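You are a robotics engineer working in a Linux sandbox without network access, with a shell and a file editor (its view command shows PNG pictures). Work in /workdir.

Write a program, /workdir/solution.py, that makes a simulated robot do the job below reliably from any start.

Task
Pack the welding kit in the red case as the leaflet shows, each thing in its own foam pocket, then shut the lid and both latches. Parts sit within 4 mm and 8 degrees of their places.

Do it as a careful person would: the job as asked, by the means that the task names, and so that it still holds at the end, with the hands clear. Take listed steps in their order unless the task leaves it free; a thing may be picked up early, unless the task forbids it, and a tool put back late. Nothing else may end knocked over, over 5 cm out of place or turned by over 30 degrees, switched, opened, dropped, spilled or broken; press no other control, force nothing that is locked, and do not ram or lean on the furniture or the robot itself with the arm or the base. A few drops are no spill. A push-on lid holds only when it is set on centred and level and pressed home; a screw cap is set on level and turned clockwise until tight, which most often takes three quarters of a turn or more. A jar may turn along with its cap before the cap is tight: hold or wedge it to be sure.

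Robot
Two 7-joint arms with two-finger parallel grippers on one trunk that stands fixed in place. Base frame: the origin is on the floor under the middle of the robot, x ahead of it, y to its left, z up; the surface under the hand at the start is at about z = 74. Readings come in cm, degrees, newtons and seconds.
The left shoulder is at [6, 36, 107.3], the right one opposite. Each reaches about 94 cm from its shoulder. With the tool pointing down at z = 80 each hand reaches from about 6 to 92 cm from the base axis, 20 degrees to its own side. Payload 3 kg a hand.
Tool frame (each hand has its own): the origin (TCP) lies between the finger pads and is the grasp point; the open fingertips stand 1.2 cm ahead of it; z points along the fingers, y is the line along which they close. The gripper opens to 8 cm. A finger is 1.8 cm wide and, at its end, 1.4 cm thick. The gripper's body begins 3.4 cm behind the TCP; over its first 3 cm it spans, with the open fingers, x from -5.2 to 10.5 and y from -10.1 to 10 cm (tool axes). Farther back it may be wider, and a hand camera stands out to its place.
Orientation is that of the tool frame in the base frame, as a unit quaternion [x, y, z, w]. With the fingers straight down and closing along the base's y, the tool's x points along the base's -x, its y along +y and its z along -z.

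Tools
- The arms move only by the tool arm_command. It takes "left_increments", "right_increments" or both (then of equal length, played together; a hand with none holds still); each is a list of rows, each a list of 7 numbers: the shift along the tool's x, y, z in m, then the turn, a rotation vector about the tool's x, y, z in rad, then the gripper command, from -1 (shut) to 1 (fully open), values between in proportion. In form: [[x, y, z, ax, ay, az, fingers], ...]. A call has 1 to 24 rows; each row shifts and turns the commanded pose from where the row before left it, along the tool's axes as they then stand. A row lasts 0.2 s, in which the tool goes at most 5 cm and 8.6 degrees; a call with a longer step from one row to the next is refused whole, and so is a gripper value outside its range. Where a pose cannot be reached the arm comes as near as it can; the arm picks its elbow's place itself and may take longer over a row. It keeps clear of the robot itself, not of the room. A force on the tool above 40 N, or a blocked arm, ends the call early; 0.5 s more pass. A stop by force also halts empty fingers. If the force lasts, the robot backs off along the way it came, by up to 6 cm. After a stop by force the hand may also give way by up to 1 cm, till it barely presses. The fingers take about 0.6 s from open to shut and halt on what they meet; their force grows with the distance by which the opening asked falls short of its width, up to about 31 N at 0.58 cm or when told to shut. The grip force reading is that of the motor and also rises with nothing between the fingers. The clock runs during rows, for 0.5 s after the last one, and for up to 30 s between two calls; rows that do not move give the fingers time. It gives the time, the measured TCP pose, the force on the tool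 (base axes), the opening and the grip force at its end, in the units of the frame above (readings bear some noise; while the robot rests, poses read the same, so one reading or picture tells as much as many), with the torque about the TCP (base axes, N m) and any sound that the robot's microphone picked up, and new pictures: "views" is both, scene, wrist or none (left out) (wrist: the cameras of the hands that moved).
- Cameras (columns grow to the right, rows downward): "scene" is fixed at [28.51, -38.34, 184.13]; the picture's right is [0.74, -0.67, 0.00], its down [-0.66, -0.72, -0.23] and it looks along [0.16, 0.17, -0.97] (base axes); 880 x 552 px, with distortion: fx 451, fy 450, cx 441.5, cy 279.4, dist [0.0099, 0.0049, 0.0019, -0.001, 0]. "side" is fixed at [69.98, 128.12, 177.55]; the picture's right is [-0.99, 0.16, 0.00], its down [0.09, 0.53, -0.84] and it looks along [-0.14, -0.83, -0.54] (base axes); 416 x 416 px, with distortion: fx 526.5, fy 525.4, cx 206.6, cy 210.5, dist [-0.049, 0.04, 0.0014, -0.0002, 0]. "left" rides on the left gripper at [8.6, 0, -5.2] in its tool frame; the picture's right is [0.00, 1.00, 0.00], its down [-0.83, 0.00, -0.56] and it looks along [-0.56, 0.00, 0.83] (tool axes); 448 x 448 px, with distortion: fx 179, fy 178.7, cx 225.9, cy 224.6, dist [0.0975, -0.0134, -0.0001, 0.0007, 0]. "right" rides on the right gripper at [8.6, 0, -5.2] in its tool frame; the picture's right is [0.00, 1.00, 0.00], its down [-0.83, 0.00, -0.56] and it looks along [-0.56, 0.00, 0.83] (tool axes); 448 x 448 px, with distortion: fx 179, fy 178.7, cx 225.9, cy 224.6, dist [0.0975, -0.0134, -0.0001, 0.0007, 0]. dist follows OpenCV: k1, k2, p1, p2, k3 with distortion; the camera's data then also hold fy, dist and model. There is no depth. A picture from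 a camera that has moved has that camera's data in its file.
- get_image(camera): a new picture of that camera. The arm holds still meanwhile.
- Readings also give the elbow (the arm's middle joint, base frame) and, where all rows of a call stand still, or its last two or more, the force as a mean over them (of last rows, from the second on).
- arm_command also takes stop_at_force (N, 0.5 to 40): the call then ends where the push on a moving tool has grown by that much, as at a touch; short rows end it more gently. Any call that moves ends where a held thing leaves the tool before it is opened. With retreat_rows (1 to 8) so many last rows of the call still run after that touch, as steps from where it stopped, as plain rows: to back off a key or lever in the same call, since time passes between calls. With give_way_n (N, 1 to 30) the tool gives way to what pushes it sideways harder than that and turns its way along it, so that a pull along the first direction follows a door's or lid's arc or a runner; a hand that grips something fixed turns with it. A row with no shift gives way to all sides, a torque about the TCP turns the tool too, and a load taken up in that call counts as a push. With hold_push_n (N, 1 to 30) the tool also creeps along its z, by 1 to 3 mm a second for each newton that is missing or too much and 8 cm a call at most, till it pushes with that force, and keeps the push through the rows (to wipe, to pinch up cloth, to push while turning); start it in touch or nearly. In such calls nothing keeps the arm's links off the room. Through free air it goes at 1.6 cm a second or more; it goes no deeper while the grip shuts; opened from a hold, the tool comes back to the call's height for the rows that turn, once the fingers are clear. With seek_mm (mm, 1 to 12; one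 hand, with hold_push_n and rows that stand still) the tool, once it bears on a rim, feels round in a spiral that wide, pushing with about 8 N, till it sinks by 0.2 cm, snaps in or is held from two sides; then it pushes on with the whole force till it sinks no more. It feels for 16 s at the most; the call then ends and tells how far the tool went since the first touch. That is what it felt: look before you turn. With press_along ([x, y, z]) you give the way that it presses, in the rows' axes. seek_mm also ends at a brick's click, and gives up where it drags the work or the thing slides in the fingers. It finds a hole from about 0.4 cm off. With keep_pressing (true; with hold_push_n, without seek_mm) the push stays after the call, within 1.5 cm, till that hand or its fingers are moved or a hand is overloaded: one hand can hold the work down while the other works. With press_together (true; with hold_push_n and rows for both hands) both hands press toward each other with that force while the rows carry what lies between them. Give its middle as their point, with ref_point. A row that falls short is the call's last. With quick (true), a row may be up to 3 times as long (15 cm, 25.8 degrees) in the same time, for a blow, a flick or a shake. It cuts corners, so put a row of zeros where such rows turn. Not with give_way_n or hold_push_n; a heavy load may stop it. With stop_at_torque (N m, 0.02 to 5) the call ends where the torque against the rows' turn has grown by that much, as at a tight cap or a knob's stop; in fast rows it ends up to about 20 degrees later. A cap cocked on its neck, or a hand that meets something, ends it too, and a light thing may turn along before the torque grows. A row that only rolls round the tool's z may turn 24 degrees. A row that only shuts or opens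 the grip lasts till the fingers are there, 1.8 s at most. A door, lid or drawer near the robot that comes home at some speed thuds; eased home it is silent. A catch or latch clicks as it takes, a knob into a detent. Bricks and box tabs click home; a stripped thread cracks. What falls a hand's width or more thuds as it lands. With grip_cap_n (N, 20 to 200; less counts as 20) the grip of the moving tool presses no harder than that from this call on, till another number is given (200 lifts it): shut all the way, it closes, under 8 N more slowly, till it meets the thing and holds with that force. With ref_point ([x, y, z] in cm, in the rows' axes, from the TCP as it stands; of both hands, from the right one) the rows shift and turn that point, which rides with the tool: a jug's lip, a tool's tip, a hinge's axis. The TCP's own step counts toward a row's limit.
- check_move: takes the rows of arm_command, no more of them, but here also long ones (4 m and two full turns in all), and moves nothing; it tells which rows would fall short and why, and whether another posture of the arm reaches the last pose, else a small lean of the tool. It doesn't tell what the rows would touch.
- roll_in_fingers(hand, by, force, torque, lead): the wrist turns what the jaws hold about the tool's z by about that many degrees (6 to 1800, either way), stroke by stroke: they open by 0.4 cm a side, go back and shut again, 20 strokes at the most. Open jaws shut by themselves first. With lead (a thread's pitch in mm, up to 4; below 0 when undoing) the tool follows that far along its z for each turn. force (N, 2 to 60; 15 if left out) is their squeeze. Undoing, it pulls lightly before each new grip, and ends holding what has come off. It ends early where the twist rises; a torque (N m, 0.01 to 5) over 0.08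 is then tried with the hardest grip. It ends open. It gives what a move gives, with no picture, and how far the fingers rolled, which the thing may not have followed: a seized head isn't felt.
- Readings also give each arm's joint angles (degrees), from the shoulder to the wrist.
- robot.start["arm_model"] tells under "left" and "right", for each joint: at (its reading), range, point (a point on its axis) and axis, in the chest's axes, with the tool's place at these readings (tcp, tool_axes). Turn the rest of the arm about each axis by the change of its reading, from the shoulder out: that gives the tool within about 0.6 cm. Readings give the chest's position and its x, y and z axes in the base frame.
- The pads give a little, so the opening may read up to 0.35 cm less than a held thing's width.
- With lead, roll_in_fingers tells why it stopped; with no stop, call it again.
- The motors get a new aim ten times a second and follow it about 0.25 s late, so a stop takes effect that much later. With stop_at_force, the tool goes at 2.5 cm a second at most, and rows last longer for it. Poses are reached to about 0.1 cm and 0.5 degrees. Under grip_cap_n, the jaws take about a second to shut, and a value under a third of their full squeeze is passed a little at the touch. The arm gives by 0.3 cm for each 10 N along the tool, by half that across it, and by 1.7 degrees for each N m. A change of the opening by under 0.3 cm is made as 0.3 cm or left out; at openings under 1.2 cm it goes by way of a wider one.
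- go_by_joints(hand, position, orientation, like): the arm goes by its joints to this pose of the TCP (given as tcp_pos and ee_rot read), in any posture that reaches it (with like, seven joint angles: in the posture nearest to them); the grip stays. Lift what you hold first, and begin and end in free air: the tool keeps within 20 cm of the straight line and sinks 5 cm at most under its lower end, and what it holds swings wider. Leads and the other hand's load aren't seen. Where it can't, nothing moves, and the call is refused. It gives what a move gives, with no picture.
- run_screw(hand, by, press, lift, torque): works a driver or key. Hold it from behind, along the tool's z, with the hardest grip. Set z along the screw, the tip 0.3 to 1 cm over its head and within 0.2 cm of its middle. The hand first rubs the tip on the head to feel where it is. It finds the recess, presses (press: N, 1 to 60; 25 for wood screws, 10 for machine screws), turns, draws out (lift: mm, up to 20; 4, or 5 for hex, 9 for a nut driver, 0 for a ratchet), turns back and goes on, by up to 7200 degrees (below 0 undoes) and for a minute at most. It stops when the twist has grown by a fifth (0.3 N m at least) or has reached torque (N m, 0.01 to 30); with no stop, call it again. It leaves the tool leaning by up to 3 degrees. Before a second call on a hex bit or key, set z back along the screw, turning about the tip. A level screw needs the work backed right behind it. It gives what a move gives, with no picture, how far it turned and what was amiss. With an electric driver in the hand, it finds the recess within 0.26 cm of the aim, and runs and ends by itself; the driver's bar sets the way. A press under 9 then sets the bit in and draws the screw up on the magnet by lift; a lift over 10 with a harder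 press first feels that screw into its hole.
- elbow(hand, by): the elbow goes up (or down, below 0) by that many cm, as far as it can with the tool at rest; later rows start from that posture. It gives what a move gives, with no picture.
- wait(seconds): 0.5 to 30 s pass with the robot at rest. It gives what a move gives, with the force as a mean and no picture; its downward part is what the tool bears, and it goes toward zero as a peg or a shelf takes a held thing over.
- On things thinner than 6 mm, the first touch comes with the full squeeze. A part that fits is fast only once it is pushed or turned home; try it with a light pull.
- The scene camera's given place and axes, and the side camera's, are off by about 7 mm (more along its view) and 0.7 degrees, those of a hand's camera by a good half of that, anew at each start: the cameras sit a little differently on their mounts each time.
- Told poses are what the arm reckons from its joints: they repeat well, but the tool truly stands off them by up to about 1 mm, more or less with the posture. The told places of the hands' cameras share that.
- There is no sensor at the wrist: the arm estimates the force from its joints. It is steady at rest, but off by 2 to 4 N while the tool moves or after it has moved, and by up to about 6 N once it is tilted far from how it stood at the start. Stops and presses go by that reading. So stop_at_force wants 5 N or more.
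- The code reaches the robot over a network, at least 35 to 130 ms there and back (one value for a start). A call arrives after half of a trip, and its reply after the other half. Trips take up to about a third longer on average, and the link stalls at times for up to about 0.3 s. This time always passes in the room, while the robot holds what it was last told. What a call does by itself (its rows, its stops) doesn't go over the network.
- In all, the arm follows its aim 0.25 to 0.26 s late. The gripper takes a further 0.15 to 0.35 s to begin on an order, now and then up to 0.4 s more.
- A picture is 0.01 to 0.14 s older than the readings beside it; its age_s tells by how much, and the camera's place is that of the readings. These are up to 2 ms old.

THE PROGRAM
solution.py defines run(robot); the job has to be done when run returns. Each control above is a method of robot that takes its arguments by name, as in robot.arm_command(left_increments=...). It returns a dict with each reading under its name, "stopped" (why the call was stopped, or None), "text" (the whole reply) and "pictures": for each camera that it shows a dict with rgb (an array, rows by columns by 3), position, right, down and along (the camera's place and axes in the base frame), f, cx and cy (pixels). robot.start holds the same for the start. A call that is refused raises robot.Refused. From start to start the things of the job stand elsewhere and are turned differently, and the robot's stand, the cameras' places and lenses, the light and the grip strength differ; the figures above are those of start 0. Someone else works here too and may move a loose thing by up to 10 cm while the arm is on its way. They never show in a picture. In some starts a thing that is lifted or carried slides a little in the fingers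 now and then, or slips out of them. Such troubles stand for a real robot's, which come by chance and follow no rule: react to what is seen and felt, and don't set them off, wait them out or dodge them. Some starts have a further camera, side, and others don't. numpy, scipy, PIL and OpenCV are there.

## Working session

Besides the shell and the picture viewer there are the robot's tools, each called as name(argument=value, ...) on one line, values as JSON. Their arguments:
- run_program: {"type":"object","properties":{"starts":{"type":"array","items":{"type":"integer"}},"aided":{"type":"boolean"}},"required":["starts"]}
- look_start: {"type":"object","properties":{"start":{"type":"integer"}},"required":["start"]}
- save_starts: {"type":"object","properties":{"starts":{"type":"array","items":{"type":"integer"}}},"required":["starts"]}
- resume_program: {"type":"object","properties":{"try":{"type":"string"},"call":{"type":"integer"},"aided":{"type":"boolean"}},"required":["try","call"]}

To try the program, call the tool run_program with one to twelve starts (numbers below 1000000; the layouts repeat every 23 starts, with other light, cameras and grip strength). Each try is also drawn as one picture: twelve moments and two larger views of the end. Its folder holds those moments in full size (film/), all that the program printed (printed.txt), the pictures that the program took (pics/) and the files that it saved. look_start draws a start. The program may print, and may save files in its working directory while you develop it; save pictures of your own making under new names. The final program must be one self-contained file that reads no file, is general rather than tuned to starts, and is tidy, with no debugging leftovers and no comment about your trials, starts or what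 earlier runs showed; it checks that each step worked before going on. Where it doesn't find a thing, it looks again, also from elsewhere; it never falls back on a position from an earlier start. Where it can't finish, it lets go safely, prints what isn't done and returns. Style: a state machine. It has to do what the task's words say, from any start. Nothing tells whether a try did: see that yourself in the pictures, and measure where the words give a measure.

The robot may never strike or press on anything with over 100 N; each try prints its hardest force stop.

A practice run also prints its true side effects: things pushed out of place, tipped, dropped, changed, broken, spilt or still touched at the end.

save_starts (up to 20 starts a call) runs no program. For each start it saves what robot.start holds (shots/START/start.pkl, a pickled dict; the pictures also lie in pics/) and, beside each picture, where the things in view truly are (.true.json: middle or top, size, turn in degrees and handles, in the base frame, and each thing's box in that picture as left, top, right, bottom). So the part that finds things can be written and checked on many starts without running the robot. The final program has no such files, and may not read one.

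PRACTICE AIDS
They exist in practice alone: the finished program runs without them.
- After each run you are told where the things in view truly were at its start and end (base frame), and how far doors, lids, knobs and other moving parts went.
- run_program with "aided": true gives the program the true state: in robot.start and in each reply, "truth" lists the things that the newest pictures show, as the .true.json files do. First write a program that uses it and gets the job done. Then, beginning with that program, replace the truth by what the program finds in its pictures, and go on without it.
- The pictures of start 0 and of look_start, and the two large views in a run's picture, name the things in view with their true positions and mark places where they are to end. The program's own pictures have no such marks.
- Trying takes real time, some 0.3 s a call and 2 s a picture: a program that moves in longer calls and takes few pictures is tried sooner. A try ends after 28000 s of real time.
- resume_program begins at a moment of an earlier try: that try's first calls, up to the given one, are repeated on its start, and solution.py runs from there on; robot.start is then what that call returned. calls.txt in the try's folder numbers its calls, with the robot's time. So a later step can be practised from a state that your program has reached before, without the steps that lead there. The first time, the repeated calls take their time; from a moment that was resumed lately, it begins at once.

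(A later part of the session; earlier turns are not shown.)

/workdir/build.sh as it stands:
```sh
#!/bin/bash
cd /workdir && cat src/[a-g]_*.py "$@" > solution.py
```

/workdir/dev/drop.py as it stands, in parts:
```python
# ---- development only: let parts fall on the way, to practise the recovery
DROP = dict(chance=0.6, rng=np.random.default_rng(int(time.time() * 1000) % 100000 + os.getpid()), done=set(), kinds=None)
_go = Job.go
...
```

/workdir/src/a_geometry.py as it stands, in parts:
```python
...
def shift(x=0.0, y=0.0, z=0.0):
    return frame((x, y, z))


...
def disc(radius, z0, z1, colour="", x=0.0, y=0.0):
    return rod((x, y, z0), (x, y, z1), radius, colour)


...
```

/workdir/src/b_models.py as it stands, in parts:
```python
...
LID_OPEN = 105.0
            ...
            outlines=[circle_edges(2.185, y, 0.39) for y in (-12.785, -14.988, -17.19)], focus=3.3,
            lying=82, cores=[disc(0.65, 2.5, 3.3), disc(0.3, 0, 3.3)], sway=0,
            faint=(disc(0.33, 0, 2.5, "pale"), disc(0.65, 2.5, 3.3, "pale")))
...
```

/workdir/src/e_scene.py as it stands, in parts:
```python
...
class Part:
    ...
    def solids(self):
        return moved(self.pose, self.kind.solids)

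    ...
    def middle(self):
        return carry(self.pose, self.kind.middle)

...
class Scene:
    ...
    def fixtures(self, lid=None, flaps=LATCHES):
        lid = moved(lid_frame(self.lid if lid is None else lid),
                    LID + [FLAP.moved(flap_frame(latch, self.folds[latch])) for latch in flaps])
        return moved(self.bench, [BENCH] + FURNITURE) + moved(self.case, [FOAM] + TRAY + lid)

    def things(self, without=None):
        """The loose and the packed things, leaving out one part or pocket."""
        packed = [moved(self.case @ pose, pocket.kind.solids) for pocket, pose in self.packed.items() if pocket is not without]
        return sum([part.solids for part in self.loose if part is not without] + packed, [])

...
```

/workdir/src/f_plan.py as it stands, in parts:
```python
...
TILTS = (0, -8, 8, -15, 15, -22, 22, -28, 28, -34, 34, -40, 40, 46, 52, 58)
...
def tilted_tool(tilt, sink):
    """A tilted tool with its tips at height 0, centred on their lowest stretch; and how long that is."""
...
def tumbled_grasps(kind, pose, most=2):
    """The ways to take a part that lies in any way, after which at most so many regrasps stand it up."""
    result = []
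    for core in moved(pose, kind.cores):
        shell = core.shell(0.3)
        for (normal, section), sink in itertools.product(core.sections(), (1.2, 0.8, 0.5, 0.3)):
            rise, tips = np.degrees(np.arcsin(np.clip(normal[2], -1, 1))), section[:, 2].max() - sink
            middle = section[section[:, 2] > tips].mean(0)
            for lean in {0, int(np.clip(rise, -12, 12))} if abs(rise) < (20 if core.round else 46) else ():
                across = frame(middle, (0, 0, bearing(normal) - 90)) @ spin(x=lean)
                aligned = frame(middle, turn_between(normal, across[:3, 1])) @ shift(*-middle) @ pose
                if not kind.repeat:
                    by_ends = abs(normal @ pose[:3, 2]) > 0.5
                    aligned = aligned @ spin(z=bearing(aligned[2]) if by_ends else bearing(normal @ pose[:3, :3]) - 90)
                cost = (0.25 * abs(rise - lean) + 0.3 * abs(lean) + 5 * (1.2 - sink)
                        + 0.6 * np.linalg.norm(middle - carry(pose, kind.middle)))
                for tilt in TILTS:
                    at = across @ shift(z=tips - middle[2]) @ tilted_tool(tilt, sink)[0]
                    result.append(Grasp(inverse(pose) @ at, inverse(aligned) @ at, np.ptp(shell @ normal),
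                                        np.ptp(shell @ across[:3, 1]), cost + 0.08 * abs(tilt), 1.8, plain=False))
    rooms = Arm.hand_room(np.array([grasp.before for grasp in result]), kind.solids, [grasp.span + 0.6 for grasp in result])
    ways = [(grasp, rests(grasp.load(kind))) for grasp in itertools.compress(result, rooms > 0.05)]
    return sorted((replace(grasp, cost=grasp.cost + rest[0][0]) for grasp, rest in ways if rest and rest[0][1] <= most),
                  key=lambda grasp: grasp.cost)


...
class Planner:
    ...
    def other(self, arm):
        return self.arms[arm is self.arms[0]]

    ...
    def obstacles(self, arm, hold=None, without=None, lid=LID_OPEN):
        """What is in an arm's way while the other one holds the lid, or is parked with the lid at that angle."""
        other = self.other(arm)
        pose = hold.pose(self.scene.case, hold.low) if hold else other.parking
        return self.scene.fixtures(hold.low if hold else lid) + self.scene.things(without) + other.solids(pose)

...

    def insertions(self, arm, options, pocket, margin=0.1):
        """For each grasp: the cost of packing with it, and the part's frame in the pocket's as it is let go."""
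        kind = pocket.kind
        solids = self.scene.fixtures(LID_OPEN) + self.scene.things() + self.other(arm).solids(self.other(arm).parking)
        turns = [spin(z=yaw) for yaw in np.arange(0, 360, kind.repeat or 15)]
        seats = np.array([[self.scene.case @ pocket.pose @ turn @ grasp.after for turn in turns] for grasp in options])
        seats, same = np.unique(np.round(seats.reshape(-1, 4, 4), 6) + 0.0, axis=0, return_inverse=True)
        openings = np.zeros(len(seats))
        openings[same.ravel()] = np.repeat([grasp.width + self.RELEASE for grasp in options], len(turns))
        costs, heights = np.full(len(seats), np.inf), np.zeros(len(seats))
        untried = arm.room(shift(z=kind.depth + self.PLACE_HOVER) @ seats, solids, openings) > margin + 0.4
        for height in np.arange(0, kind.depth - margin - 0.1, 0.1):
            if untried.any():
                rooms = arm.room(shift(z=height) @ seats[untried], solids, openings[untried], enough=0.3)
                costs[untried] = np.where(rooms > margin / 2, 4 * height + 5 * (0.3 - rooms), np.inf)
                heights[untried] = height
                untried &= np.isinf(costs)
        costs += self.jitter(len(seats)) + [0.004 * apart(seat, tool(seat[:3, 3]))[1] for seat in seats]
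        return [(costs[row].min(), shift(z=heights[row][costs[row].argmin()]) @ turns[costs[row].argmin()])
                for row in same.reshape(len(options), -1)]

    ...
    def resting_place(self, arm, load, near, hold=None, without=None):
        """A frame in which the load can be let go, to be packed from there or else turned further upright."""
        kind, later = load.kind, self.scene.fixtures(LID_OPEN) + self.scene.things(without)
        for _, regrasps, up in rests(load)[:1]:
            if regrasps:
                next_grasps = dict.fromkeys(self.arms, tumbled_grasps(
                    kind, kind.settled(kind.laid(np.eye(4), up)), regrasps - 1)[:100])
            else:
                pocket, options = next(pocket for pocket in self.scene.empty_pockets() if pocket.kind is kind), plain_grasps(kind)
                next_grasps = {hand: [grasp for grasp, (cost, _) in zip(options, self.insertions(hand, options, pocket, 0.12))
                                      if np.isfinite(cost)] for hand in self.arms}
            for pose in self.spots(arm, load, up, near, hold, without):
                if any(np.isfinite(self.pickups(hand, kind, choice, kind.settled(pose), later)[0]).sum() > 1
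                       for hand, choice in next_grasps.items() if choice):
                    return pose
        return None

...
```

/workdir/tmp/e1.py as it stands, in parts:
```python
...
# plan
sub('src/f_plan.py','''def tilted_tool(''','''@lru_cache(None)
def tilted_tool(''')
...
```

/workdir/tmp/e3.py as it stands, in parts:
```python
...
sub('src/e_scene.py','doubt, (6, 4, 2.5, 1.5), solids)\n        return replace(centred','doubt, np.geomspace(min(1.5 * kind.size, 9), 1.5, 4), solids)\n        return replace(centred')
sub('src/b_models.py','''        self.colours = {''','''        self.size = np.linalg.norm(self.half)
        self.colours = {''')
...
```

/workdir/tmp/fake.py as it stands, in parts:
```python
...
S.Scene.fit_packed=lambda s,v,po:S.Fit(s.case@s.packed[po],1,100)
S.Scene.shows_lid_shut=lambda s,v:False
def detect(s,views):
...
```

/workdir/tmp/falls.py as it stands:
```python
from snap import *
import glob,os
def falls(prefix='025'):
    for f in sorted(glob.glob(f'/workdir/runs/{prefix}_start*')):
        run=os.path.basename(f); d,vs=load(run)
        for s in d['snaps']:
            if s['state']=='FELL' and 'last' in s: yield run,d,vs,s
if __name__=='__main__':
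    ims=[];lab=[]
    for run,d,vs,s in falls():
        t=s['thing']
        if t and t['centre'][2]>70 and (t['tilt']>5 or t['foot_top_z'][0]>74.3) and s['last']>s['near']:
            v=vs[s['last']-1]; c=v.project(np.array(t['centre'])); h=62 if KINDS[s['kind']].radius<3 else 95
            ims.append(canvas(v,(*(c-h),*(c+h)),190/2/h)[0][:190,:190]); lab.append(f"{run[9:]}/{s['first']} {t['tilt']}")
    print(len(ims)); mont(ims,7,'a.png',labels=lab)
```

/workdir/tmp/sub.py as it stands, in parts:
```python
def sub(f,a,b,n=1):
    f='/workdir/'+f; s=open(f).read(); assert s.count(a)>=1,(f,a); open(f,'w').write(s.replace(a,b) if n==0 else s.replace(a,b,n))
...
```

```bash
cd /workdir/tmp && (OMP_NUM_THREADS=1 timeout 560 python t68.py 0 > o0.txt 2>&1 & OMP_NUM_THREADS=1 timeout 560 python t68.py 1 > o1.txt 2>&1; wait; cat o0.txt o1.txt)
```

```text
1/109 bolt [-2 21 -2] t82 [l c35 sl34>34 al0 sw0] t82 [l c6 sl22>60 al0 sw0] t0 5s
1/129 bolt [ -1 -18   1] t85 [r c32 sl9>11 al0 sw0] t82 [r c6 sl22>60 al0 sw0] t0 5s
1/149 marker [ -4 -16   1] t0 [r c4 sl0>0 al0 sw0] t0 4s
16/42 small cup  [-18  17  -1] t90 [l c9 sl52>31 al0 sw7] t0 3s
16/77 large nose [-6 13  3] t34 [r c1 sl8>42 al0 sw0] t0 4s
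16/134 marker [-2 -9  2] t10 [r c1 sl8>2 al0 sw0] t0 3s
17/71 small nose [-9 17  2] t3 [l c1 sl0>3 al0 sw0] t0 5s
17/155 marker [-2 -9  0] t7 [r c4 sl0>7 al0 sw0] t0 3s
2/53 large cup  [ 7 19  3] t1 [r c1 sl0>0 al0 sw0] t0 4s
21/42 small cup  [-6 27 -1] t90 [l c18 sl47>30 al0 sw14] t0 3s
21/120 bolt [ -4 -14   0] t80 [r c7 sl22>58 al0 sw0] t0 3s
21/156 marker [ -1 -14   1] t0 [r c2 sl0>0 al0 sw0] t0 3s
4/58 large cup  [-2 21  3] t8 [l c1 sl0>8 al0 sw0] t0 4s
4/78 medium nos [-18  11   0] t180 [l c29 sl40>50 al0 sw0] t90 [l c10 sl22>48 al0 sw20] t0 6s
4/113 bolt [8 2 3] t76 [l c11 sl19>60 al0 sw0] t0 3s
4/165 key [ -5 -22   1] t21 [r c2 sl15>6 al0 sw0] t0 4s
!! 6/102 bolt [-7 42 -2] t82 NONE g565 p0 1s
9/39 medium cup [ 2 36  0] t90 [l c9 sl15>55 al0 sw20] t0 3s
9/99 bolt [-15  12  -2] t82 [r c29 sl0>0 al0 sw0] t82 [l c7 sl22>60 al0 sw0] t0 4s
1/68 small nose [-9 15  1] t36 [r c3 sl0>36 al0 sw0] t0 4s
1/119 bolt [7 8 4] t2 [r c1 sl0>2 al0 sw0] t0 3s
!! 1/139 tape measu [  7 -17   1] t40 NONE g492 p137 52s
11/42 small cup  [-5 14  2] t89 [r c7 sl22>53 al0 sw14] t0 3s
16/57 large cup  [-2  6  2] t1 [r c1 sl0>0 al0 sw0] t0 4s
16/93 coupler [-2 24 -1] t90 [l c11 sl22>54 al0 sw14] t0 4s
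17/61 large cup  [-3  4  1] t33 [r c1 sl0>33 al0 sw0] t0 5s
17/86 large nose [-9  4  1] t52 [r c3 sl0>52 al0 sw0] t0 4s
18/84 coupler [ 3 23 -1] t90 [r c26 sl0>0 al0 sw0] t90 [l c13 sl15>55 al0 sw20] t0 5s
2/123 marker [  1 -15   1] t0 [r c3 sl0>0 al0 sw0] t0 5s
21/65 medium cup [-4 16  2] t1 [l c1 sl0>1 al0 sw0] t0 4s
21/141 bolt [-10 -18   2] t0 [r c1 sl0>0 al0 sw0] t0 3s
4/48 medium cup [ 6 27  0] t90 [l c7 sl22>54 al0 sw14] t0 3s
4/68 small nose [-8 15  1] t69 [l c5 sl8>61 al0 sw0] t0 3s
4/103 bolt [ -9 -15   0] t113 [r c29 sl22>9 al0 sw0] t82 [r c6 sl22>60 al0 sw0] t0 5s
4/123 bolt [-18  38  -2] t82 [l c33 sl11>11 al0 sw0] t82 [l c9 sl46>36 al0 sw0] t0 8s
!! 6/92 bolt [-2 -7 -1] t82 NONE g559 p0 1s
6/137 stand foot [-5 -1  1] t179 [l c28 sl28>62 al1 sw0] t90 [r c6 sl34>49 al0 sw7] t0 8s
9/79 coupler [ 3 16  1] t48 [r c0 sl0>48 al0 sw0] t0 4s
9/124 marker [ -2 -15   1] t12 [r c1 sl8>4 al0 sw0] t0 3s
```

```bash
cd /workdir/tmp && python - <<'E'
from sub import *
sub('src/f_plan.py','def insertions(self, arm, options, pocket, margin=0.1):','def insertions(self, arm, options, pocket, margin=0.1, without=None):')
sub('src/f_plan.py','solids = self.scene.fixtures(LID_OPEN) + self.scene.things() + self.other(arm).solids(self.other(arm).parking)','solids = self.obstacles(arm, None, without)')
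sub('src/f_plan.py','self.insertions(hand, options, pocket, 0.12))','self.insertions(hand, options, pocket, 0.12, without))')
sub('src/b_models.py','disc(0.3, 0, 3.3)], sway=0,','disc(0.33, 0, 3.3), disc(0.33, 0.5, 2)], sway=0,')
sub('src/f_plan.py','''                for tilt in TILTS:
                    at = across @ shift(z=tips - middle[2]) @ tilted_tool(tilt, sink)[0]''','''                for tilt, offset in [*zip(TILTS, itertools.repeat(0)), *itertools.product((0, -15, 15, 28), (-0.55, 0.55))]:
                    at = across @ shift(offset, 0, tips - middle[2]) @ tilted_tool(tilt, sink)[0]''')
sub('src/f_plan.py','cost + 0.08 * abs(tilt), 1.8,','cost + 0.08 * abs(tilt) + 6 * abs(offset), 1.8,')
sub('dev/drop.py','chance=0.6','chance=0.16')
E
cd .. && ./build.sh dev/debug.py && cd tmp && (OMP_NUM_THREADS=1 timeout 560 python t68.py 0 6/102 1/139 6/92 > o0.txt 2>&1 & OMP_NUM_THREADS=1 timeout 560 python t68.py 1 6/102 1/139 6/92 > o1.txt 2>&1; wait; cat o0.txt o1.txt); sed -i 's/^S.Scene.shows_lid_shut/S.Scene.suspects=lambda *a:[]\nS.Scene.shows_lid_shut/' fake.py; bash allfake.sh 1 22; cat dig.py
```

```text
6/102 bolt [-7 42 -2] t82 [l c30 sl0>0 al0 sw0] t82 [r c6 sl22>60 al0 sw0] t0 7s
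1/139 tape measu [  7 -17   1] t40 [r c9 sl22>60 al13 sw0] t0 2s
!! 6/92 bolt [-2 -7 -1] t82 NONE g1111 p0 3s
L1 t1233 cpu58 swings176 lid3 set2 The kit is packed, the lid shut and both latches closed.
      !! out of reach left [ 53.  79.   1.  36.   5.  59. -40.]
L22 t1371 cpu86 swings197 lid4 set3 The kit is packed, the lid shut and both latches closed.
"""digest of a run: anomalies with the state line before them. usage: dig.py RUNPREFIX [maxlines]"""
import sys,glob,re
mx=int(sys.argv[2]) if len(sys.argv)>2 else 14
for f in sorted(glob.glob(f'/workdir/runs/{sys.argv[1]}*/debug.txt')):
    L=open(f).read().split('\n'); out=[]; last=''; shown=''
    for l in L:
        if l.startswith('['):
            if re.search(r'\] (PICK|PULL|INSPECT|SHUT|LATCH|PRESS|REVIEW|SURVEY|CALIB)',l): last=l
            if re.search(r'\] (SEARCH|PULL|PRESS)',l): out.append(re.sub(r'cpu\d+ ','',l)[:110]); shown=l
        elif re.match(r'[A-Z_]{4,}:',l) or 'thud' in l or 'above' in l or 'blocked' in l or 'proud' in l or l.startswith(('Not done','The kit','Traceback')):
            if last!=shown and not l.startswith(('Not','The','   proud')): out.append(re.sub(r'cpu\d+ ','',last)[:110]); shown=last
            out.append('    '+l.strip()[:120])
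    o=[]
    for l in out:
        if not o or l!=o[-1]: o.append(l)
    t=[l for l in L if l.startswith('[')][-1].split(']')[0]
    print('==',f.split('/')[-2],t,len(o)); print('\n'.join(o[:mx]+(['    ...',o[-1][:70]] if len(o)>mx else [])))
```

```bash
cd /workdir && ./build.sh dev/debug.py dev/drop.py && python -c "import solution"
```

```text
(no output)
```

run_program(starts=[24,25,27,29,31,32,34,39,40,41,44,45], aided=true)

```text
start 24: the program ran to its end; ended at 1472 s after 676 calls; force stops 0; side effects: none; picture: runs/026_start24/film.png
truly, at the start (base frame, cm): finished welder with tied flex middle [51.2, -54.1, 76.9], turned -179.0 degrees; small cup die middle [39.2, 5.1, 75.5], turned -100.0 degrees; small nose die middle [45.3, 25.3, 75.7], turned -116.0 degrees; medium cup die middle [80.4, -8.3, 75.6], turned 89.0 degrees; medium nose die middle [39.4, -11.1, 75.8], turned 161.0 degrees; large cup die middle [54.5, 22.0, 75.7], turned -88.0 degrees; large nose die middle [38.2, -22.7, 75.9], turned 95.0 degrees; die bolt middle [53.4, 4.8, 75.6], turned -126.0 degrees; die bolt middle [45.7, 14.8, 75.6], turned -59.0 degrees; die bolt middle [63.6, 13.9, 75.6], turned 100.0 degrees; white trial coupler middle [39.5, 14.8, 75.7], turned 151.0 degrees; white trial coupler middle [48.2, 8.6, 75.7], turned -121.0 degrees; blue stand foot middle [65.3, 25.1, 75.1], turned -167.0 degrees; blue stand foot middle [82.8, -27.9, 75.1], turned 106.0 degrees; yellow tape measure middle [46.0, -43.1, 75.3], turned -81.0 degrees; pipe marker middle [60.8, -42.9, 74.7], turned -101.0 degrees
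truly, at the end (base frame, cm): finished welder with tied flex middle [56.7, -10.9, 77.5], turned -102.0 degrees; small cup die middle [50.6, 3.0, 76.1], turned 103.0 degrees; small nose die middle [45.3, 4.1, 76.3], turned -129.0 degrees; medium cup die middle [49.6, -2.1, 76.2], turned -12.0 degrees; medium nose die middle [44.2, -1.1, 76.4], turned 149.0 degrees; large cup die middle [48.3, -8.2, 76.3], turned -130.0 degrees; large nose die middle [42.9, -7.1, 76.5], turned 83.0 degrees; die bolt middle [50.1, -26.1, 76.2], turned -138.0 degrees; die bolt middle [45.7, 14.8, 75.6], turned -59.0 degrees; die bolt middle [49.6, -28.3, 76.2], turned 32.0 degrees; white trial coupler middle [56.8, 2.0, 76.3], turned 19.0 degrees; white trial coupler middle [56.0, -1.8, 76.3], turned 147.0 degrees; blue stand foot middle [65.3, 25.1, 75.1], turned -167.0 degrees; blue stand foot middle [82.8, -27.9, 75.1], turned 106.0 degrees; yellow tape measure middle [46.0, -43.1, 75.3], turned -81.0 degrees; pipe marker middle [60.8, -42.9, 74.7], turned -101.0 degrees

start 25: the program ran to its end; ended at 1546 s after 766 calls; force stops 0; side effects: none; picture: runs/026_start25/film.png
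truly, at the start (base frame, cm): finished welder with tied flex middle [55.2, -55.6, 76.9], turned 179.0 degrees; small cup die middle [38.2, -18.2, 75.5], turned 31.0 degrees; small nose die middle [75.1, 14.7, 75.7], turned -23.0 degrees; medium cup die middle [37.9, 2.4, 75.6], turned -168.0 degrees; medium nose die middle [60.5, 9.0, 75.8], turned 83.0 degrees; large cup die middle [71.5, 4.9, 75.7], turned -94.0 degrees; large nose die middle [38.1, -6.8, 75.9], turned -48.0 degrees; die bolt middle [45.5, 31.6, 75.6], turned -35.0 degrees; die bolt middle [69.8, 25.3, 75.6], turned 35.0 degrees; die bolt middle [63.5, 3.9, 75.6], turned 122.0 degrees; white trial coupler middle [62.7, 20.6, 75.7], turned -71.0 degrees; white trial coupler middle [55.1, 18.1, 75.7], turned 62.0 degrees; blue stand foot middle [46.1, 10.5, 75.1], turned -60.0 degrees; blue stand foot middle [74.3, -9.5, 75.1], turned 63.0 degrees; yellow tape measure middle [42.0, -44.8, 75.3], turned -60.0 degrees; pipe marker middle [61.3, -45.8, 74.7], turned -70.0 degrees
truly, at the end (base frame, cm): finished welder with tied flex middle [62.1, -15.7, 77.5], turned -90.0 degrees; small cup die middle [53.3, -3.2, 76.1], turned -28.0 degrees; small nose die middle [47.8, -3.3, 76.3], turned -23.0 degrees; medium cup die middle [53.3, -8.5, 76.2], turned -167.0 degrees; medium nose die middle [48.0, -8.6, 76.4], turned 83.0 degrees; large cup die middle [53.4, -14.7, 76.3], turned -49.0 degrees; large nose die middle [47.8, -14.7, 76.5], turned -47.0 degrees; die bolt middle [58.8, -36.2, 76.2], turned -125.0 degrees; die bolt middle [58.8, -31.9, 76.2], turned -55.0 degrees; die bolt middle [58.7, -34.0, 76.2], turned 62.0 degrees; white trial coupler middle [59.5, -3.2, 76.3], turned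 -161.0 degrees; white trial coupler middle [59.4, -6.9, 76.3], turned -13.0 degrees; blue stand foot middle [54.6, -27.5, 76.3], turned 90.0 degrees; blue stand foot middle [47.8, -27.5, 76.3], turned -90.0 degrees; yellow tape measure middle [64.2, -34.0, 76.3], turned -91.0 degrees; pipe marker middle [50.9, -20.0, 76.2], turned -90.0 degrees

start 27: the program ran to its end; ended at 1784 s after 859 calls; force stops 0; side effects: none; picture: runs/026_start27/film.png
truly, at the start (base frame, cm): finished welder with tied flex middle [52.6, -44.3, 76.9], turned -179.0 degrees; small cup die middle [39.1, 10.1, 75.5], turned -80.0 degrees; small nose die middle [54.8, 20.7, 75.7], turned 41.0 degrees; medium cup die middle [61.7, 27.5, 75.6], turned -86.0 degrees; medium nose die middle [39.1, 2.8, 75.8], turned -159.0 degrees; large cup die middle [46.6, 23.4, 75.7], turned -104.0 degrees; large nose die middle [55.4, 31.4, 75.9], turned -78.0 degrees; die bolt middle [38.7, 31.6, 75.6], turned -13.0 degrees; die bolt middle [59.3, 13.0, 75.6], turned -121.0 degrees; die bolt middle [42.7, 14.5, 75.6], turned 152.0 degrees; white trial coupler middle [39.3, 19.7, 75.7], turned 91.0 degrees; white trial coupler middle [47.4, 15.8, 75.7], turned -44.0 degrees; blue stand foot middle [68.1, 20.9, 75.1], turned -94.0 degrees; blue stand foot middle [79.2, 18.6, 75.1], turned -87.0 degrees; yellow tape measure middle [47.6, -33.2, 75.3], turned -88.0 degrees; pipe marker middle [86.9, -13.3, 74.7], turned 42.0 degrees
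truly, at the end (base frame, cm): finished welder with tied flex middle [62.1, -5.6, 77.5], turned -90.0 degrees; small cup die middle [53.4, 6.7, 76.1], turned -20.0 degrees; small nose die middle [47.9, 6.6, 76.3], turned 40.0 degrees; medium cup die middle [53.3, 1.5, 76.2], turned -117.0 degrees; medium nose die middle [47.9, 1.3, 76.4], turned -160.0 degrees; large cup die middle [53.3, -4.7, 76.3], turned -104.0 degrees; large nose die middle [47.9, -4.7, 76.5], turned -79.0 degrees; die bolt middle [58.9, -24.1, 76.2], turned 62.0 degrees; die bolt middle [58.7, -26.3, 76.2], turned 143.0 degrees; die bolt middle [58.8, -22.0, 76.2], turned 152.0 degrees; white trial coupler middle [59.5, 3.1, 76.3], turned 9.0 degrees; white trial coupler middle [59.6, 6.9, 76.3], turned 16.0 degrees; blue stand foot middle [47.8, -17.3, 76.3], turned 90.0 degrees; blue stand foot middle [54.6, -17.3, 76.3], turned 90.0 degrees; yellow tape measure middle [64.2, -24.0, 76.3], turned -91.0 degrees; pipe marker middle [50.9, -10.1, 76.2], turned -90.0 degrees

start 29: the program ran to its end; ended at 1996 s after 783 calls; force stops 2, the hardest at 40 N; side effects: none; picture: runs/026_start29/film.png
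truly, at the start (base frame, cm): finished welder with tied flex middle [52.2, -43.5, 76.9], turned -177.0 degrees; small cup die middle [40.0, -14.7, 75.5], turned -63.0 degrees; small nose die middle [40.4, 22.7, 75.7], turned -150.0 degrees; medium cup die middle [37.8, 29.8, 75.6], turned 29.0 degrees; medium nose die middle [39.6, 15.5, 75.8], turned 173.0 degrees; large cup die middle [47.2, 23.6, 75.7], turned 165.0 degrees; large nose die middle [55.4, 19.5, 75.9], turned 44.0 degrees; die bolt middle [40.4, 3.6, 75.6], turned 152.0 degrees; die bolt middle [50.0, 34.4, 75.6], turned -14.0 degrees; die bolt middle [43.4, 35.2, 75.6], turned -22.0 degrees; white trial coupler middle [67.8, 20.8, 75.7], turned 17.0 degrees; white trial coupler middle [62.0, 31.9, 75.7], turned -173.0 degrees; blue stand foot middle [76.0, 4.8, 75.1], turned 175.0 degrees; blue stand foot middle [81.6, 23.2, 75.1], turned 7.0 degrees; yellow tape measure middle [38.6, -29.1, 75.3], turned 163.0 degrees; pipe marker middle [52.0, -31.2, 74.7], turned 92.0 degrees
truly, at the end (base frame, cm): finished welder with tied flex middle [60.7, -0.6, 77.5], turned -102.0 degrees; small cup die middle [54.7, 13.3, 76.1], turned -16.0 degrees; small nose die middle [49.4, 14.4, 76.3], turned -161.0 degrees; medium cup die middle [53.5, 8.2, 76.2], turned -13.0 degrees; medium nose die middle [48.3, 9.3, 76.4], turned 161.0 degrees; large cup die middle [52.3, 2.2, 76.3], turned 79.0 degrees; large nose die middle [47.0, 3.3, 76.5], turned 33.0 degrees; die bolt middle [53.5, -17.7, 76.3], turned -165.0 degrees; die bolt middle [50.0, 34.4, 75.6], turned -14.0 degrees; die bolt middle [54.0, -15.6, 76.3], turned -30.0 degrees; white trial coupler middle [60.7, 12.4, 76.3], turned -70.0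 degrees; white trial coupler middle [60.0, 8.5, 76.3], turned 85.0 degrees; blue stand foot middle [70.5, 28.9, 75.1], turned -60.0 degrees; blue stand foot middle [81.6, 23.2, 75.1], turned 7.0 degrees; yellow tape measure middle [38.6, -29.1, 75.3], turned 163.0 degrees; pipe marker middle [52.0, -31.2, 74.7], turned 92.0 degrees

start 31: the program ran to its end; ended at 1733 s after 883 calls; force stops 0; side effects: none; picture: runs/026_start31/film.png
truly, at the start (base frame, cm): finished welder with tied flex middle [51.8, -55.3, 76.9], turned -178.0 degrees; small cup die middle [42.3, 25.8, 75.5], turned -58.0 degrees; small nose die middle [69.4, 14.1, 75.7], turned -49.0 degrees; medium cup die middle [73.6, 3.3, 75.6], turned 148.0 degrees; medium nose die middle [51.2, 26.0, 75.8], turned -63.0 degrees; large cup die middle [50.0, 6.7, 75.7], turned 155.0 degrees; large nose die middle [61.5, 21.5, 75.9], turned 141.0 degrees; die bolt middle [40.1, -14.6, 75.6], turned -79.0 degrees; die bolt middle [39.8, 9.9, 75.6], turned 19.0 degrees; die bolt middle [40.0, -10.4, 75.6], turned 42.0 degrees; white trial coupler middle [71.3, 21.8, 75.7], turned -149.0 degrees; white trial coupler middle [63.1, 14.6, 75.7], turned 78.0 degrees; blue stand foot middle [79.1, 11.1, 75.1], turned -143.0 degrees; blue stand foot middle [59.5, 5.6, 75.1], turned -153.0 degrees; yellow tape measure middle [43.1, -43.3, 75.3], turned -87.0 degrees; pipe marker middle [53.3, -43.6, 74.7], turned -65.0 degrees
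truly, at the end (base frame, cm): finished welder with tied flex middle [62.1, -15.7, 77.5], turned -90.0 degrees; small cup die middle [53.3, -3.3, 76.1], turned 8.0 degrees; small nose die middle [47.9, -3.3, 76.3], turned -49.0 degrees; medium cup die middle [53.3, -8.6, 76.2], turned 43.0 degrees; medium nose die middle [47.9, -8.6, 76.4], turned -60.0 degrees; large cup die middle [53.3, -14.7, 76.3], turned -179.0 degrees; large nose die middle [47.8, -14.7, 76.5], turned 141.0 degrees; die bolt middle [58.8, -34.1, 76.2], turned -142.0 degrees; die bolt middle [58.7, -31.9, 76.2], turned 19.0 degrees; die bolt middle [58.7, -36.3, 76.2], turned -48.0 degrees; white trial coupler middle [59.5, -3.1, 76.3], turned 91.0 degrees; white trial coupler middle [59.5, -6.9, 76.3], turned 3.0 degrees; blue stand foot middle [54.5, -27.3, 76.3], turned -90.0 degrees; blue stand foot middle [47.7, -27.4, 76.3], turned 90.0 degrees; yellow tape measure middle [64.1, -34.0, 76.3], turned -90.0 degrees; pipe marker middle [50.8, -20.0, 76.2], turned -90.0 degrees

start 32: the program ran to its end; ended at 1914 s after 934 calls; force stops 0; side effects: none; picture: runs/026_start32/film.png
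truly, at the start (base frame, cm): finished welder with tied flex middle [66.5, -50.1, 76.9], turned -5.0 degrees; small cup die middle [31.0, 11.8, 75.5], turned -10.0 degrees; small nose die middle [55.1, 15.6, 75.7], turned 11.0 degrees; medium cup die middle [45.0, 30.0, 75.6], turned -124.0 degrees; medium nose die middle [24.4, 8.4, 75.8], turned -164.0 degrees; large cup die middle [47.1, 18.5, 75.7], turned 119.0 degrees; large nose die middle [37.9, 10.7, 75.9], turned 149.0 degrees; die bolt middle [37.5, 30.8, 75.6], turned -8.0 degrees; die bolt middle [38.6, 19.1, 75.6], turned 86.0 degrees; die bolt middle [50.8, 27.1, 75.6], turned 129.0 degrees; white trial coupler middle [40.6, 23.7, 75.7], turned -74.0 degrees; white trial coupler middle [25.0, 31.6, 75.7], turned 44.0 degrees; blue stand foot middle [62.0, 30.0, 75.1], turned 105.0 degrees; blue stand foot middle [64.8, 8.5, 75.1], turned 122.0 degrees; yellow tape measure middle [34.4, -48.5, 75.3], turned 147.0 degrees; pipe marker middle [38.8, -40.1, 74.7], turned 74.0 degrees
truly, at the end (base frame, cm): finished welder with tied flex middle [47.0, -10.6, 77.5], turned -90.0 degrees; small cup die middle [38.4, 1.8, 76.1], turned -70.0 degrees; small nose die middle [33.0, 1.6, 76.3], turned 40.0 degrees; medium cup die middle [38.4, -3.7, 76.2], turned -94.0 degrees; medium nose die middle [32.9, -3.7, 76.4], turned -164.0 degrees; large cup die middle [38.3, -9.7, 76.3], turned 89.0 degrees; large nose die middle [32.9, -9.6, 76.5], turned 148.0 degrees; die bolt middle [43.6, -29.1, 76.2], turned -69.0 degrees; die bolt middle [43.7, -26.9, 76.2], turned 86.0 degrees; die bolt middle [43.6, -31.2, 76.2], turned 23.0 degrees; white trial coupler middle [44.5, 2.0, 76.3], turned -165.0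 degrees; white trial coupler middle [44.5, -1.9, 76.3], turned 112.0 degrees; blue stand foot middle [39.6, -22.3, 76.3], turned 90.0 degrees; blue stand foot middle [32.8, -22.3, 76.3], turned 90.0 degrees; yellow tape measure middle [49.1, -29.0, 76.3], turned -90.0 degrees; pipe marker middle [36.0, -15.0, 76.2], turned -90.0 degrees

start 34: the program ran to its end; ended at 1656 s after 824 calls; force stops 0; side effects: none; picture: runs/026_start34/film.png
truly, at the start (base frame, cm): finished welder with tied flex middle [56.1, -54.8, 76.9], turned 178.0 degrees; small cup die middle [39.3, 0.7, 75.5], turned 139.0 degrees; small nose die middle [39.9, -12.4, 75.7], turned -118.0 degrees; medium cup die middle [41.0, 7.4, 75.6], turned 180.0 degrees; medium nose die middle [50.6, 5.9, 75.8], turned 169.0 degrees; large cup die middle [69.1, 7.4, 75.7], turned -28.0 degrees; large nose die middle [70.3, 16.5, 75.9], turned -5.0 degrees; die bolt middle [39.5, 15.9, 75.6], turned -92.0 degrees; die bolt middle [61.2, 11.7, 75.6], turned -6.0 degrees; die bolt middle [36.5, 5.8, 75.6], turned 71.0 degrees; white trial coupler middle [58.1, 7.3, 75.7], turned 99.0 degrees; white trial coupler middle [78.4, 14.3, 75.7], turned -41.0 degrees; blue stand foot middle [80.2, -7.4, 75.1], turned 22.0 degrees; blue stand foot middle [57.3, 15.2, 75.1], turned 96.0 degrees; yellow tape measure middle [42.7, -43.8, 75.3], turned -79.0 degrees; pipe marker middle [63.3, -45.3, 74.7], turned -83.0 degrees
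truly, at the end (base frame, cm): finished welder with tied flex middle [62.1, -15.6, 77.5], turned -90.0 degrees; small cup die middle [53.3, -3.3, 76.1], turned 79.0 degrees; small nose die middle [48.0, -3.3, 76.3], turned -119.0 degrees; medium cup die middle [53.3, -8.5, 76.2], turned -150.0 degrees; medium nose die middle [47.9, -8.6, 76.4], turned 169.0 degrees; large cup die middle [53.4, -14.7, 76.3], turned -28.0 degrees; large nose die middle [48.0, -14.7, 76.5], turned -24.0 degrees; die bolt middle [58.9, -31.7, 76.2], turned -51.0 degrees; die bolt middle [58.8, -34.1, 76.2], turned -66.0 degrees; die bolt middle [58.7, -36.3, 76.2], turned 150.0 degrees; white trial coupler middle [59.6, -6.9, 76.3], turned 40.0 degrees; white trial coupler middle [59.5, -3.1, 76.3], turned -116.0 degrees; blue stand foot middle [54.7, -27.3, 76.3], turned -90.0 degrees; blue stand foot middle [47.8, -27.4, 76.3], turned 90.0 degrees; yellow tape measure middle [64.2, -34.0, 76.3], turned -89.0 degrees; pipe marker middle [51.0, -20.1, 76.2], turned -90.0 degrees

start 39: the program ran to its end; ended at 1860 s after 970 calls; force stops 0; side effects: none; picture: runs/026_start39/film.png
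truly, at the start (base frame, cm): finished welder with tied flex middle [48.7, -48.2, 76.9], turned 172.0 degrees; small cup die middle [33.2, -0.5, 75.5], turned 132.0 degrees; small nose die middle [41.3, 11.6, 75.7], turned -124.0 degrees; medium cup die middle [60.0, 9.4, 75.6], turned -60.0 degrees; medium nose die middle [33.0, -8.1, 75.8], turned 80.0 degrees; large cup die middle [55.4, 21.3, 75.7], turned 109.0 degrees; large nose die middle [49.4, 10.4, 75.9], turned 47.0 degrees; die bolt middle [41.2, 31.8, 75.6], turned -146.0 degrees; die bolt middle [63.0, 18.9, 75.6], turned -94.0 degrees; die bolt middle [69.5, 26.5, 75.6], turned -25.0 degrees; white trial coupler middle [36.0, 15.7, 75.7], turned -93.0 degrees; white trial coupler middle [60.2, 28.3, 75.7], turned -79.0 degrees; blue stand foot middle [79.1, 1.6, 75.1], turned 130.0 degrees; blue stand foot middle [73.5, 17.8, 75.1], turned 97.0 degrees; yellow tape measure middle [33.4, -30.7, 75.3], turned 167.0 degrees; orange die key middle [72.8, -48.1, 74.8], turned 125.0 degrees
truly, at the end (base frame, cm): finished welder with tied flex middle [57.1, -10.7, 77.5], turned -90.0 degrees; small cup die middle [48.3, 1.8, 76.1], turned -167.0 degrees; small nose die middle [42.9, 1.8, 76.3], turned -124.0 degrees; medium cup die middle [48.4, -3.5, 76.2], turned -15.0 degrees; medium nose die middle [43.0, -3.6, 76.4], turned 80.0 degrees; large cup die middle [48.3, -9.7, 76.3], turned 109.0 degrees; large nose die middle [43.0, -9.7, 76.5], turned 47.0 degrees; die bolt middle [53.7, -29.2, 76.2], turned 154.0 degrees; die bolt middle [53.8, -31.2, 76.2], turned 175.0 degrees; die bolt middle [53.8, -26.9, 76.2], turned 36.0 degrees; white trial coupler middle [54.4, 1.9, 76.3], turned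 177.0 degrees; white trial coupler middle [54.5, -1.8, 76.3], turned -168.0 degrees; blue stand foot middle [49.6, -22.4, 76.3], turned -90.0 degrees; blue stand foot middle [42.8, -22.3, 76.3], turned 90.0 degrees; yellow tape measure middle [59.2, -29.0, 76.3], turned -91.0 degrees; pipe marker middle [46.0, -15.0, 76.2], turned -90.0 degrees

start 40: the program ran to its end; ended at 2181 s after 1065 calls; force stops 0; side effects: none; picture: runs/026_start40/film.png
truly, at the start (base frame, cm): finished welder with tied flex middle [42.9, -45.2, 76.9], turned 178.0 degrees; small cup die middle [49.6, 28.4, 75.5], turned 161.0 degrees; small nose die middle [30.6, 17.4, 75.7], turned 26.0 degrees; medium cup die middle [29.2, 6.9, 75.6], turned -107.0 degrees; medium nose die middle [30.0, 36.1, 75.8], turned -159.0 degrees; large cup die middle [56.9, 21.3, 75.7], turned 76.0 degrees; large nose die middle [48.9, 17.8, 75.9], turned 63.0 degrees; die bolt middle [64.5, 35.9, 75.6], turned -136.0 degrees; die bolt middle [73.3, 22.3, 75.6], turned 113.0 degrees; die bolt middle [28.6, 1.7, 75.6], turned -31.0 degrees; white trial coupler middle [57.7, 29.9, 75.7], turned -164.0 degrees; white trial coupler middle [37.8, 22.3, 75.7], turned 102.0 degrees; blue stand foot middle [70.9, -10.3, 75.1], turned 106.0 degrees; blue stand foot middle [69.5, 1.0, 75.1], turned -13.0 degrees; pipe marker middle [49.1, -32.2, 74.7], turned 103.0 degrees; orange die key middle [75.7, -37.9, 74.8], turned 168.0 degrees
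truly, at the end (base frame, cm): finished welder with tied flex middle [51.9, -5.7, 77.5], turned -90.0 degrees; small cup die middle [43.1, 6.5, 76.1], turned -115.0 degrees; small nose die middle [37.7, 6.5, 76.3], turned 26.0 degrees; medium cup die middle [43.1, 1.2, 76.2], turned -77.0 degrees; medium nose die middle [37.7, 1.3, 76.4], turned 33.0 degrees; large cup die middle [43.1, -4.8, 76.3], turned 77.0 degrees; large nose die middle [37.7, -4.9, 76.5], turned 63.0 degrees; white trial coupler middle [49.3, 3.1, 76.3], turned 122.0 degrees; white trial coupler middle [49.2, 6.8, 76.3], turned 28.0 degrees; blue stand foot middle [44.5, -17.6, 76.3], turned -90.0 degrees; blue stand foot middle [37.7, -17.6, 76.3], turned -89.0 degrees; yellow tape measure middle [54.1, -24.2, 76.3], turned -92.0 degrees; pipe marker middle [40.8, -10.2, 76.2], turned -89.0 degrees; orange die key middle [41.0, -20.4, 76.2], turned -90.0 degrees

start 41: the program ran to its end; ended at 1979 s after 984 calls; force stops 0; side effects: none; picture: runs/026_start41/film.png
truly, at the start (base frame, cm): finished welder with tied flex middle [48.2, -61.0, 76.9], turned 2.0 degrees; small cup die middle [67.7, 18.6, 75.5], turned 152.0 degrees; small nose die middle [32.6, -20.4, 75.7], turned -147.0 degrees; medium cup die middle [39.8, 1.4, 75.6], turned 173.0 degrees; medium nose die middle [33.0, -1.5, 75.8], turned -143.0 degrees; large cup die middle [48.6, 5.9, 75.7], turned -108.0 degrees; large nose die middle [65.9, 0.7, 75.9], turned 39.0 degrees; die bolt middle [46.1, 20.3, 75.6], turned -125.0 degrees; die bolt middle [72.1, -2.8, 75.6], turned 77.0 degrees; die bolt middle [58.4, 19.4, 75.6], turned -67.0 degrees; white trial coupler middle [60.9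, 11.9, 75.7], turned 177.0 degrees; white trial coupler middle [51.2, 14.4, 75.7], turned -8.0 degrees; blue stand foot middle [38.2, 19.6, 75.1], turned 17.0 degrees; blue stand foot middle [77.7, 10.9, 75.1], turned 97.0 degrees; yellow tape measure middle [47.8, -49.9, 75.3], turned -118.0 degrees; pipe marker middle [70.0, -58.3, 74.7], turned 75.0 degrees
truly, at the end (base frame, cm): finished welder with tied flex middle [57.1, -20.7, 77.5], turned -90.0 degrees; small cup die middle [48.3, -8.3, 76.1], turned 47.0 degrees; medium cup die middle [48.3, -13.6, 76.2], turned 143.0 degrees; medium nose die middle [42.9, -13.6, 76.4], turned -144.0 degrees; large cup die middle [48.4, -19.7, 76.3], turned -21.0 degrees; large nose die middle [42.9, -19.7, 76.5], turned 76.0 degrees; die bolt middle [53.6, -39.0, 76.2], turned 158.0 degrees; die bolt middle [53.7, -36.8, 76.2], turned -103.0 degrees; die bolt middle [53.8, -41.2, 76.2], turned 22.0 degrees; white trial coupler middle [54.5, -8.2, 76.3], turned 86.0 degrees; white trial coupler middle [54.5, -11.9, 76.3], turned -98.0 degrees; blue stand foot middle [42.7, -32.3, 76.3], turned -90.0 degrees; blue stand foot middle [49.6, -32.3, 76.3], turned 90.0 degrees; yellow tape measure middle [59.2, -39.0, 76.3], turned -89.0 degrees; pipe marker middle [46.0, -25.0, 76.2], turned -89.0 degrees; orange die key middle [46.2, -35.2, 76.2], turned -90.0 degrees

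start 44: the program ran to its end; ended at 1433 s after 737 calls; force stops 0; side effects: none; picture: runs/026_start44/film.png
truly, at the start (base frame, cm): finished welder with tied flex middle [56.5, -44.4, 76.9], turned -178.0 degrees; small cup die middle [48.8, 18.4, 75.5], turned 120.0 degrees; small nose die middle [40.0, 15.7, 75.7], turned 139.0 degrees; medium cup die middle [79.9, 15.0, 75.6], turned 174.0 degrees; medium nose die middle [55.2, 23.3, 75.8], turned 121.0 degrees; large cup die middle [69.3, 16.9, 75.7], turned 70.0 degrees; large nose die middle [55.3, 15.7, 75.9], turned 83.0 degrees; die bolt middle [43.0, 33.6, 75.6], turned 59.0 degrees; die bolt middle [40.1, 22.8, 75.6], turned 16.0 degrees; die bolt middle [39.6, 35.1, 75.6], turned 120.0 degrees; white trial coupler middle [61.9, 22.3, 75.7], turned -35.0 degrees; white trial coupler middle [60.0, 31.3, 75.7], turned -59.0 degrees; blue stand foot middle [68.3, 29.0, 75.1], turned -89.0 degrees; blue stand foot middle [81.0, 21.3, 75.1], turned 154.0 degrees; yellow tape measure middle [43.2, -33.8, 75.3], turned -85.0 degrees; pipe marker middle [54.3, -35.3, 74.7], turned -91.0 degrees
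truly, at the end (base frame, cm): finished welder with tied flex middle [62.0, -5.7, 77.5], turned -89.0 degrees; small cup die middle [53.2, 6.7, 76.1], turned 60.0 degrees; small nose die middle [47.8, 6.7, 76.3], turned 139.0 degrees; medium cup die middle [53.2, 1.4, 76.2], turned -141.0 degrees; medium nose die middle [47.9, 1.3, 76.4], turned 121.0 degrees; large cup die middle [53.3, -4.7, 76.3], turned 100.0 degrees; large nose die middle [47.8, -4.7, 76.5], turned 83.0 degrees; die bolt middle [58.5, -26.4, 76.2], turned -31.0 degrees; die bolt middle [58.6, -24.1, 76.2], turned 76.0 degrees; die bolt middle [58.7, -22.0, 76.2], turned 119.0 degrees; white trial coupler middle [59.4, 3.1, 76.3], turned -125.0 degrees; white trial coupler middle [59.4, 6.9, 76.3], turned -149.0 degrees; blue stand foot middle [47.7, -17.4, 76.3], turned -90.0 degrees; blue stand foot middle [54.5, -17.4, 76.3], turned 90.0 degrees; yellow tape measure middle [64.1, -24.1, 76.3], turned -91.0 degrees; pipe marker middle [50.9, -10.1, 76.2], turned -90.0 degrees

start 45: the program ran to its end; ended at 1864 s after 903 calls; force stops 0; side effects: none; picture: runs/026_start45/film.png
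truly, at the start (base frame, cm): finished welder with tied flex middle [52.8, -54.9, 76.9], turned 180.0 degrees; small cup die middle [65.8, 23.3, 75.5], turned -150.0 degrees; small nose die middle [54.0, 23.7, 75.7], turned -148.0 degrees; medium cup die middle [83.7, 16.9, 75.6], turned -162.0 degrees; medium nose die middle [37.6, 24.5, 75.8], turned 31.0 degrees; large cup die middle [79.0, 2.9, 75.7], turned -156.0 degrees; large nose die middle [49.3, 7.3, 75.9], turned -29.0 degrees; die bolt middle [66.3, 18.8, 75.6], turned -101.0 degrees; die bolt middle [38.5, 1.7, 75.6], turned -38.0 degrees; die bolt middle [72.1, 5.9, 75.6], turned 96.0 degrees; white trial coupler middle [76.2, 17.7, 75.7], turned -174.0 degrees; white trial coupler middle [57.4, 9.1, 75.7], turned 163.0 degrees; blue stand foot middle [75.4, -8.3, 75.1], turned -24.0 degrees; blue stand foot middle [59.2, 16.8, 75.1], turned 159.0 degrees; yellow tape measure middle [39.5, -16.9, 75.3], turned -83.0 degrees; pipe marker middle [81.7, -27.3, 74.7], turned -123.0 degrees
truly, at the end (base frame, cm): finished welder with tied flex middle [62.1, -15.6, 77.5], turned -90.0 degrees; small cup die middle [53.3, -3.2, 76.1], turned 111.0 degrees; small nose die middle [47.9, -3.3, 76.3], turned -148.0 degrees; medium cup die middle [53.2, -8.5, 76.2], turned -133.0 degrees; medium nose die middle [47.8, -8.6, 76.4], turned 31.0 degrees; large cup die middle [53.3, -14.6, 76.3], turned -66.0 degrees; large nose die middle [47.8, -14.7, 76.5], turned -30.0 degrees; die bolt middle [58.8, -34.1, 76.3], turned -42.0 degrees; die bolt middle [58.7, -31.7, 76.2], turned -39.0 degrees; die bolt middle [58.6, -36.3, 76.2], turned 51.0 degrees; white trial coupler middle [59.5, -3.0, 76.3],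 turned 108.0 degrees; white trial coupler middle [59.5, -6.8, 76.3], turned 120.0 degrees; blue stand foot middle [54.5, -27.4, 76.3], turned -90.0 degrees; blue stand foot middle [47.7, -27.3, 76.3], turned 90.0 degrees; yellow tape measure middle [64.0, -34.0, 76.3], turned -90.0 degrees; pipe marker middle [51.0, -20.0, 76.2], turned -89.0 degrees
```

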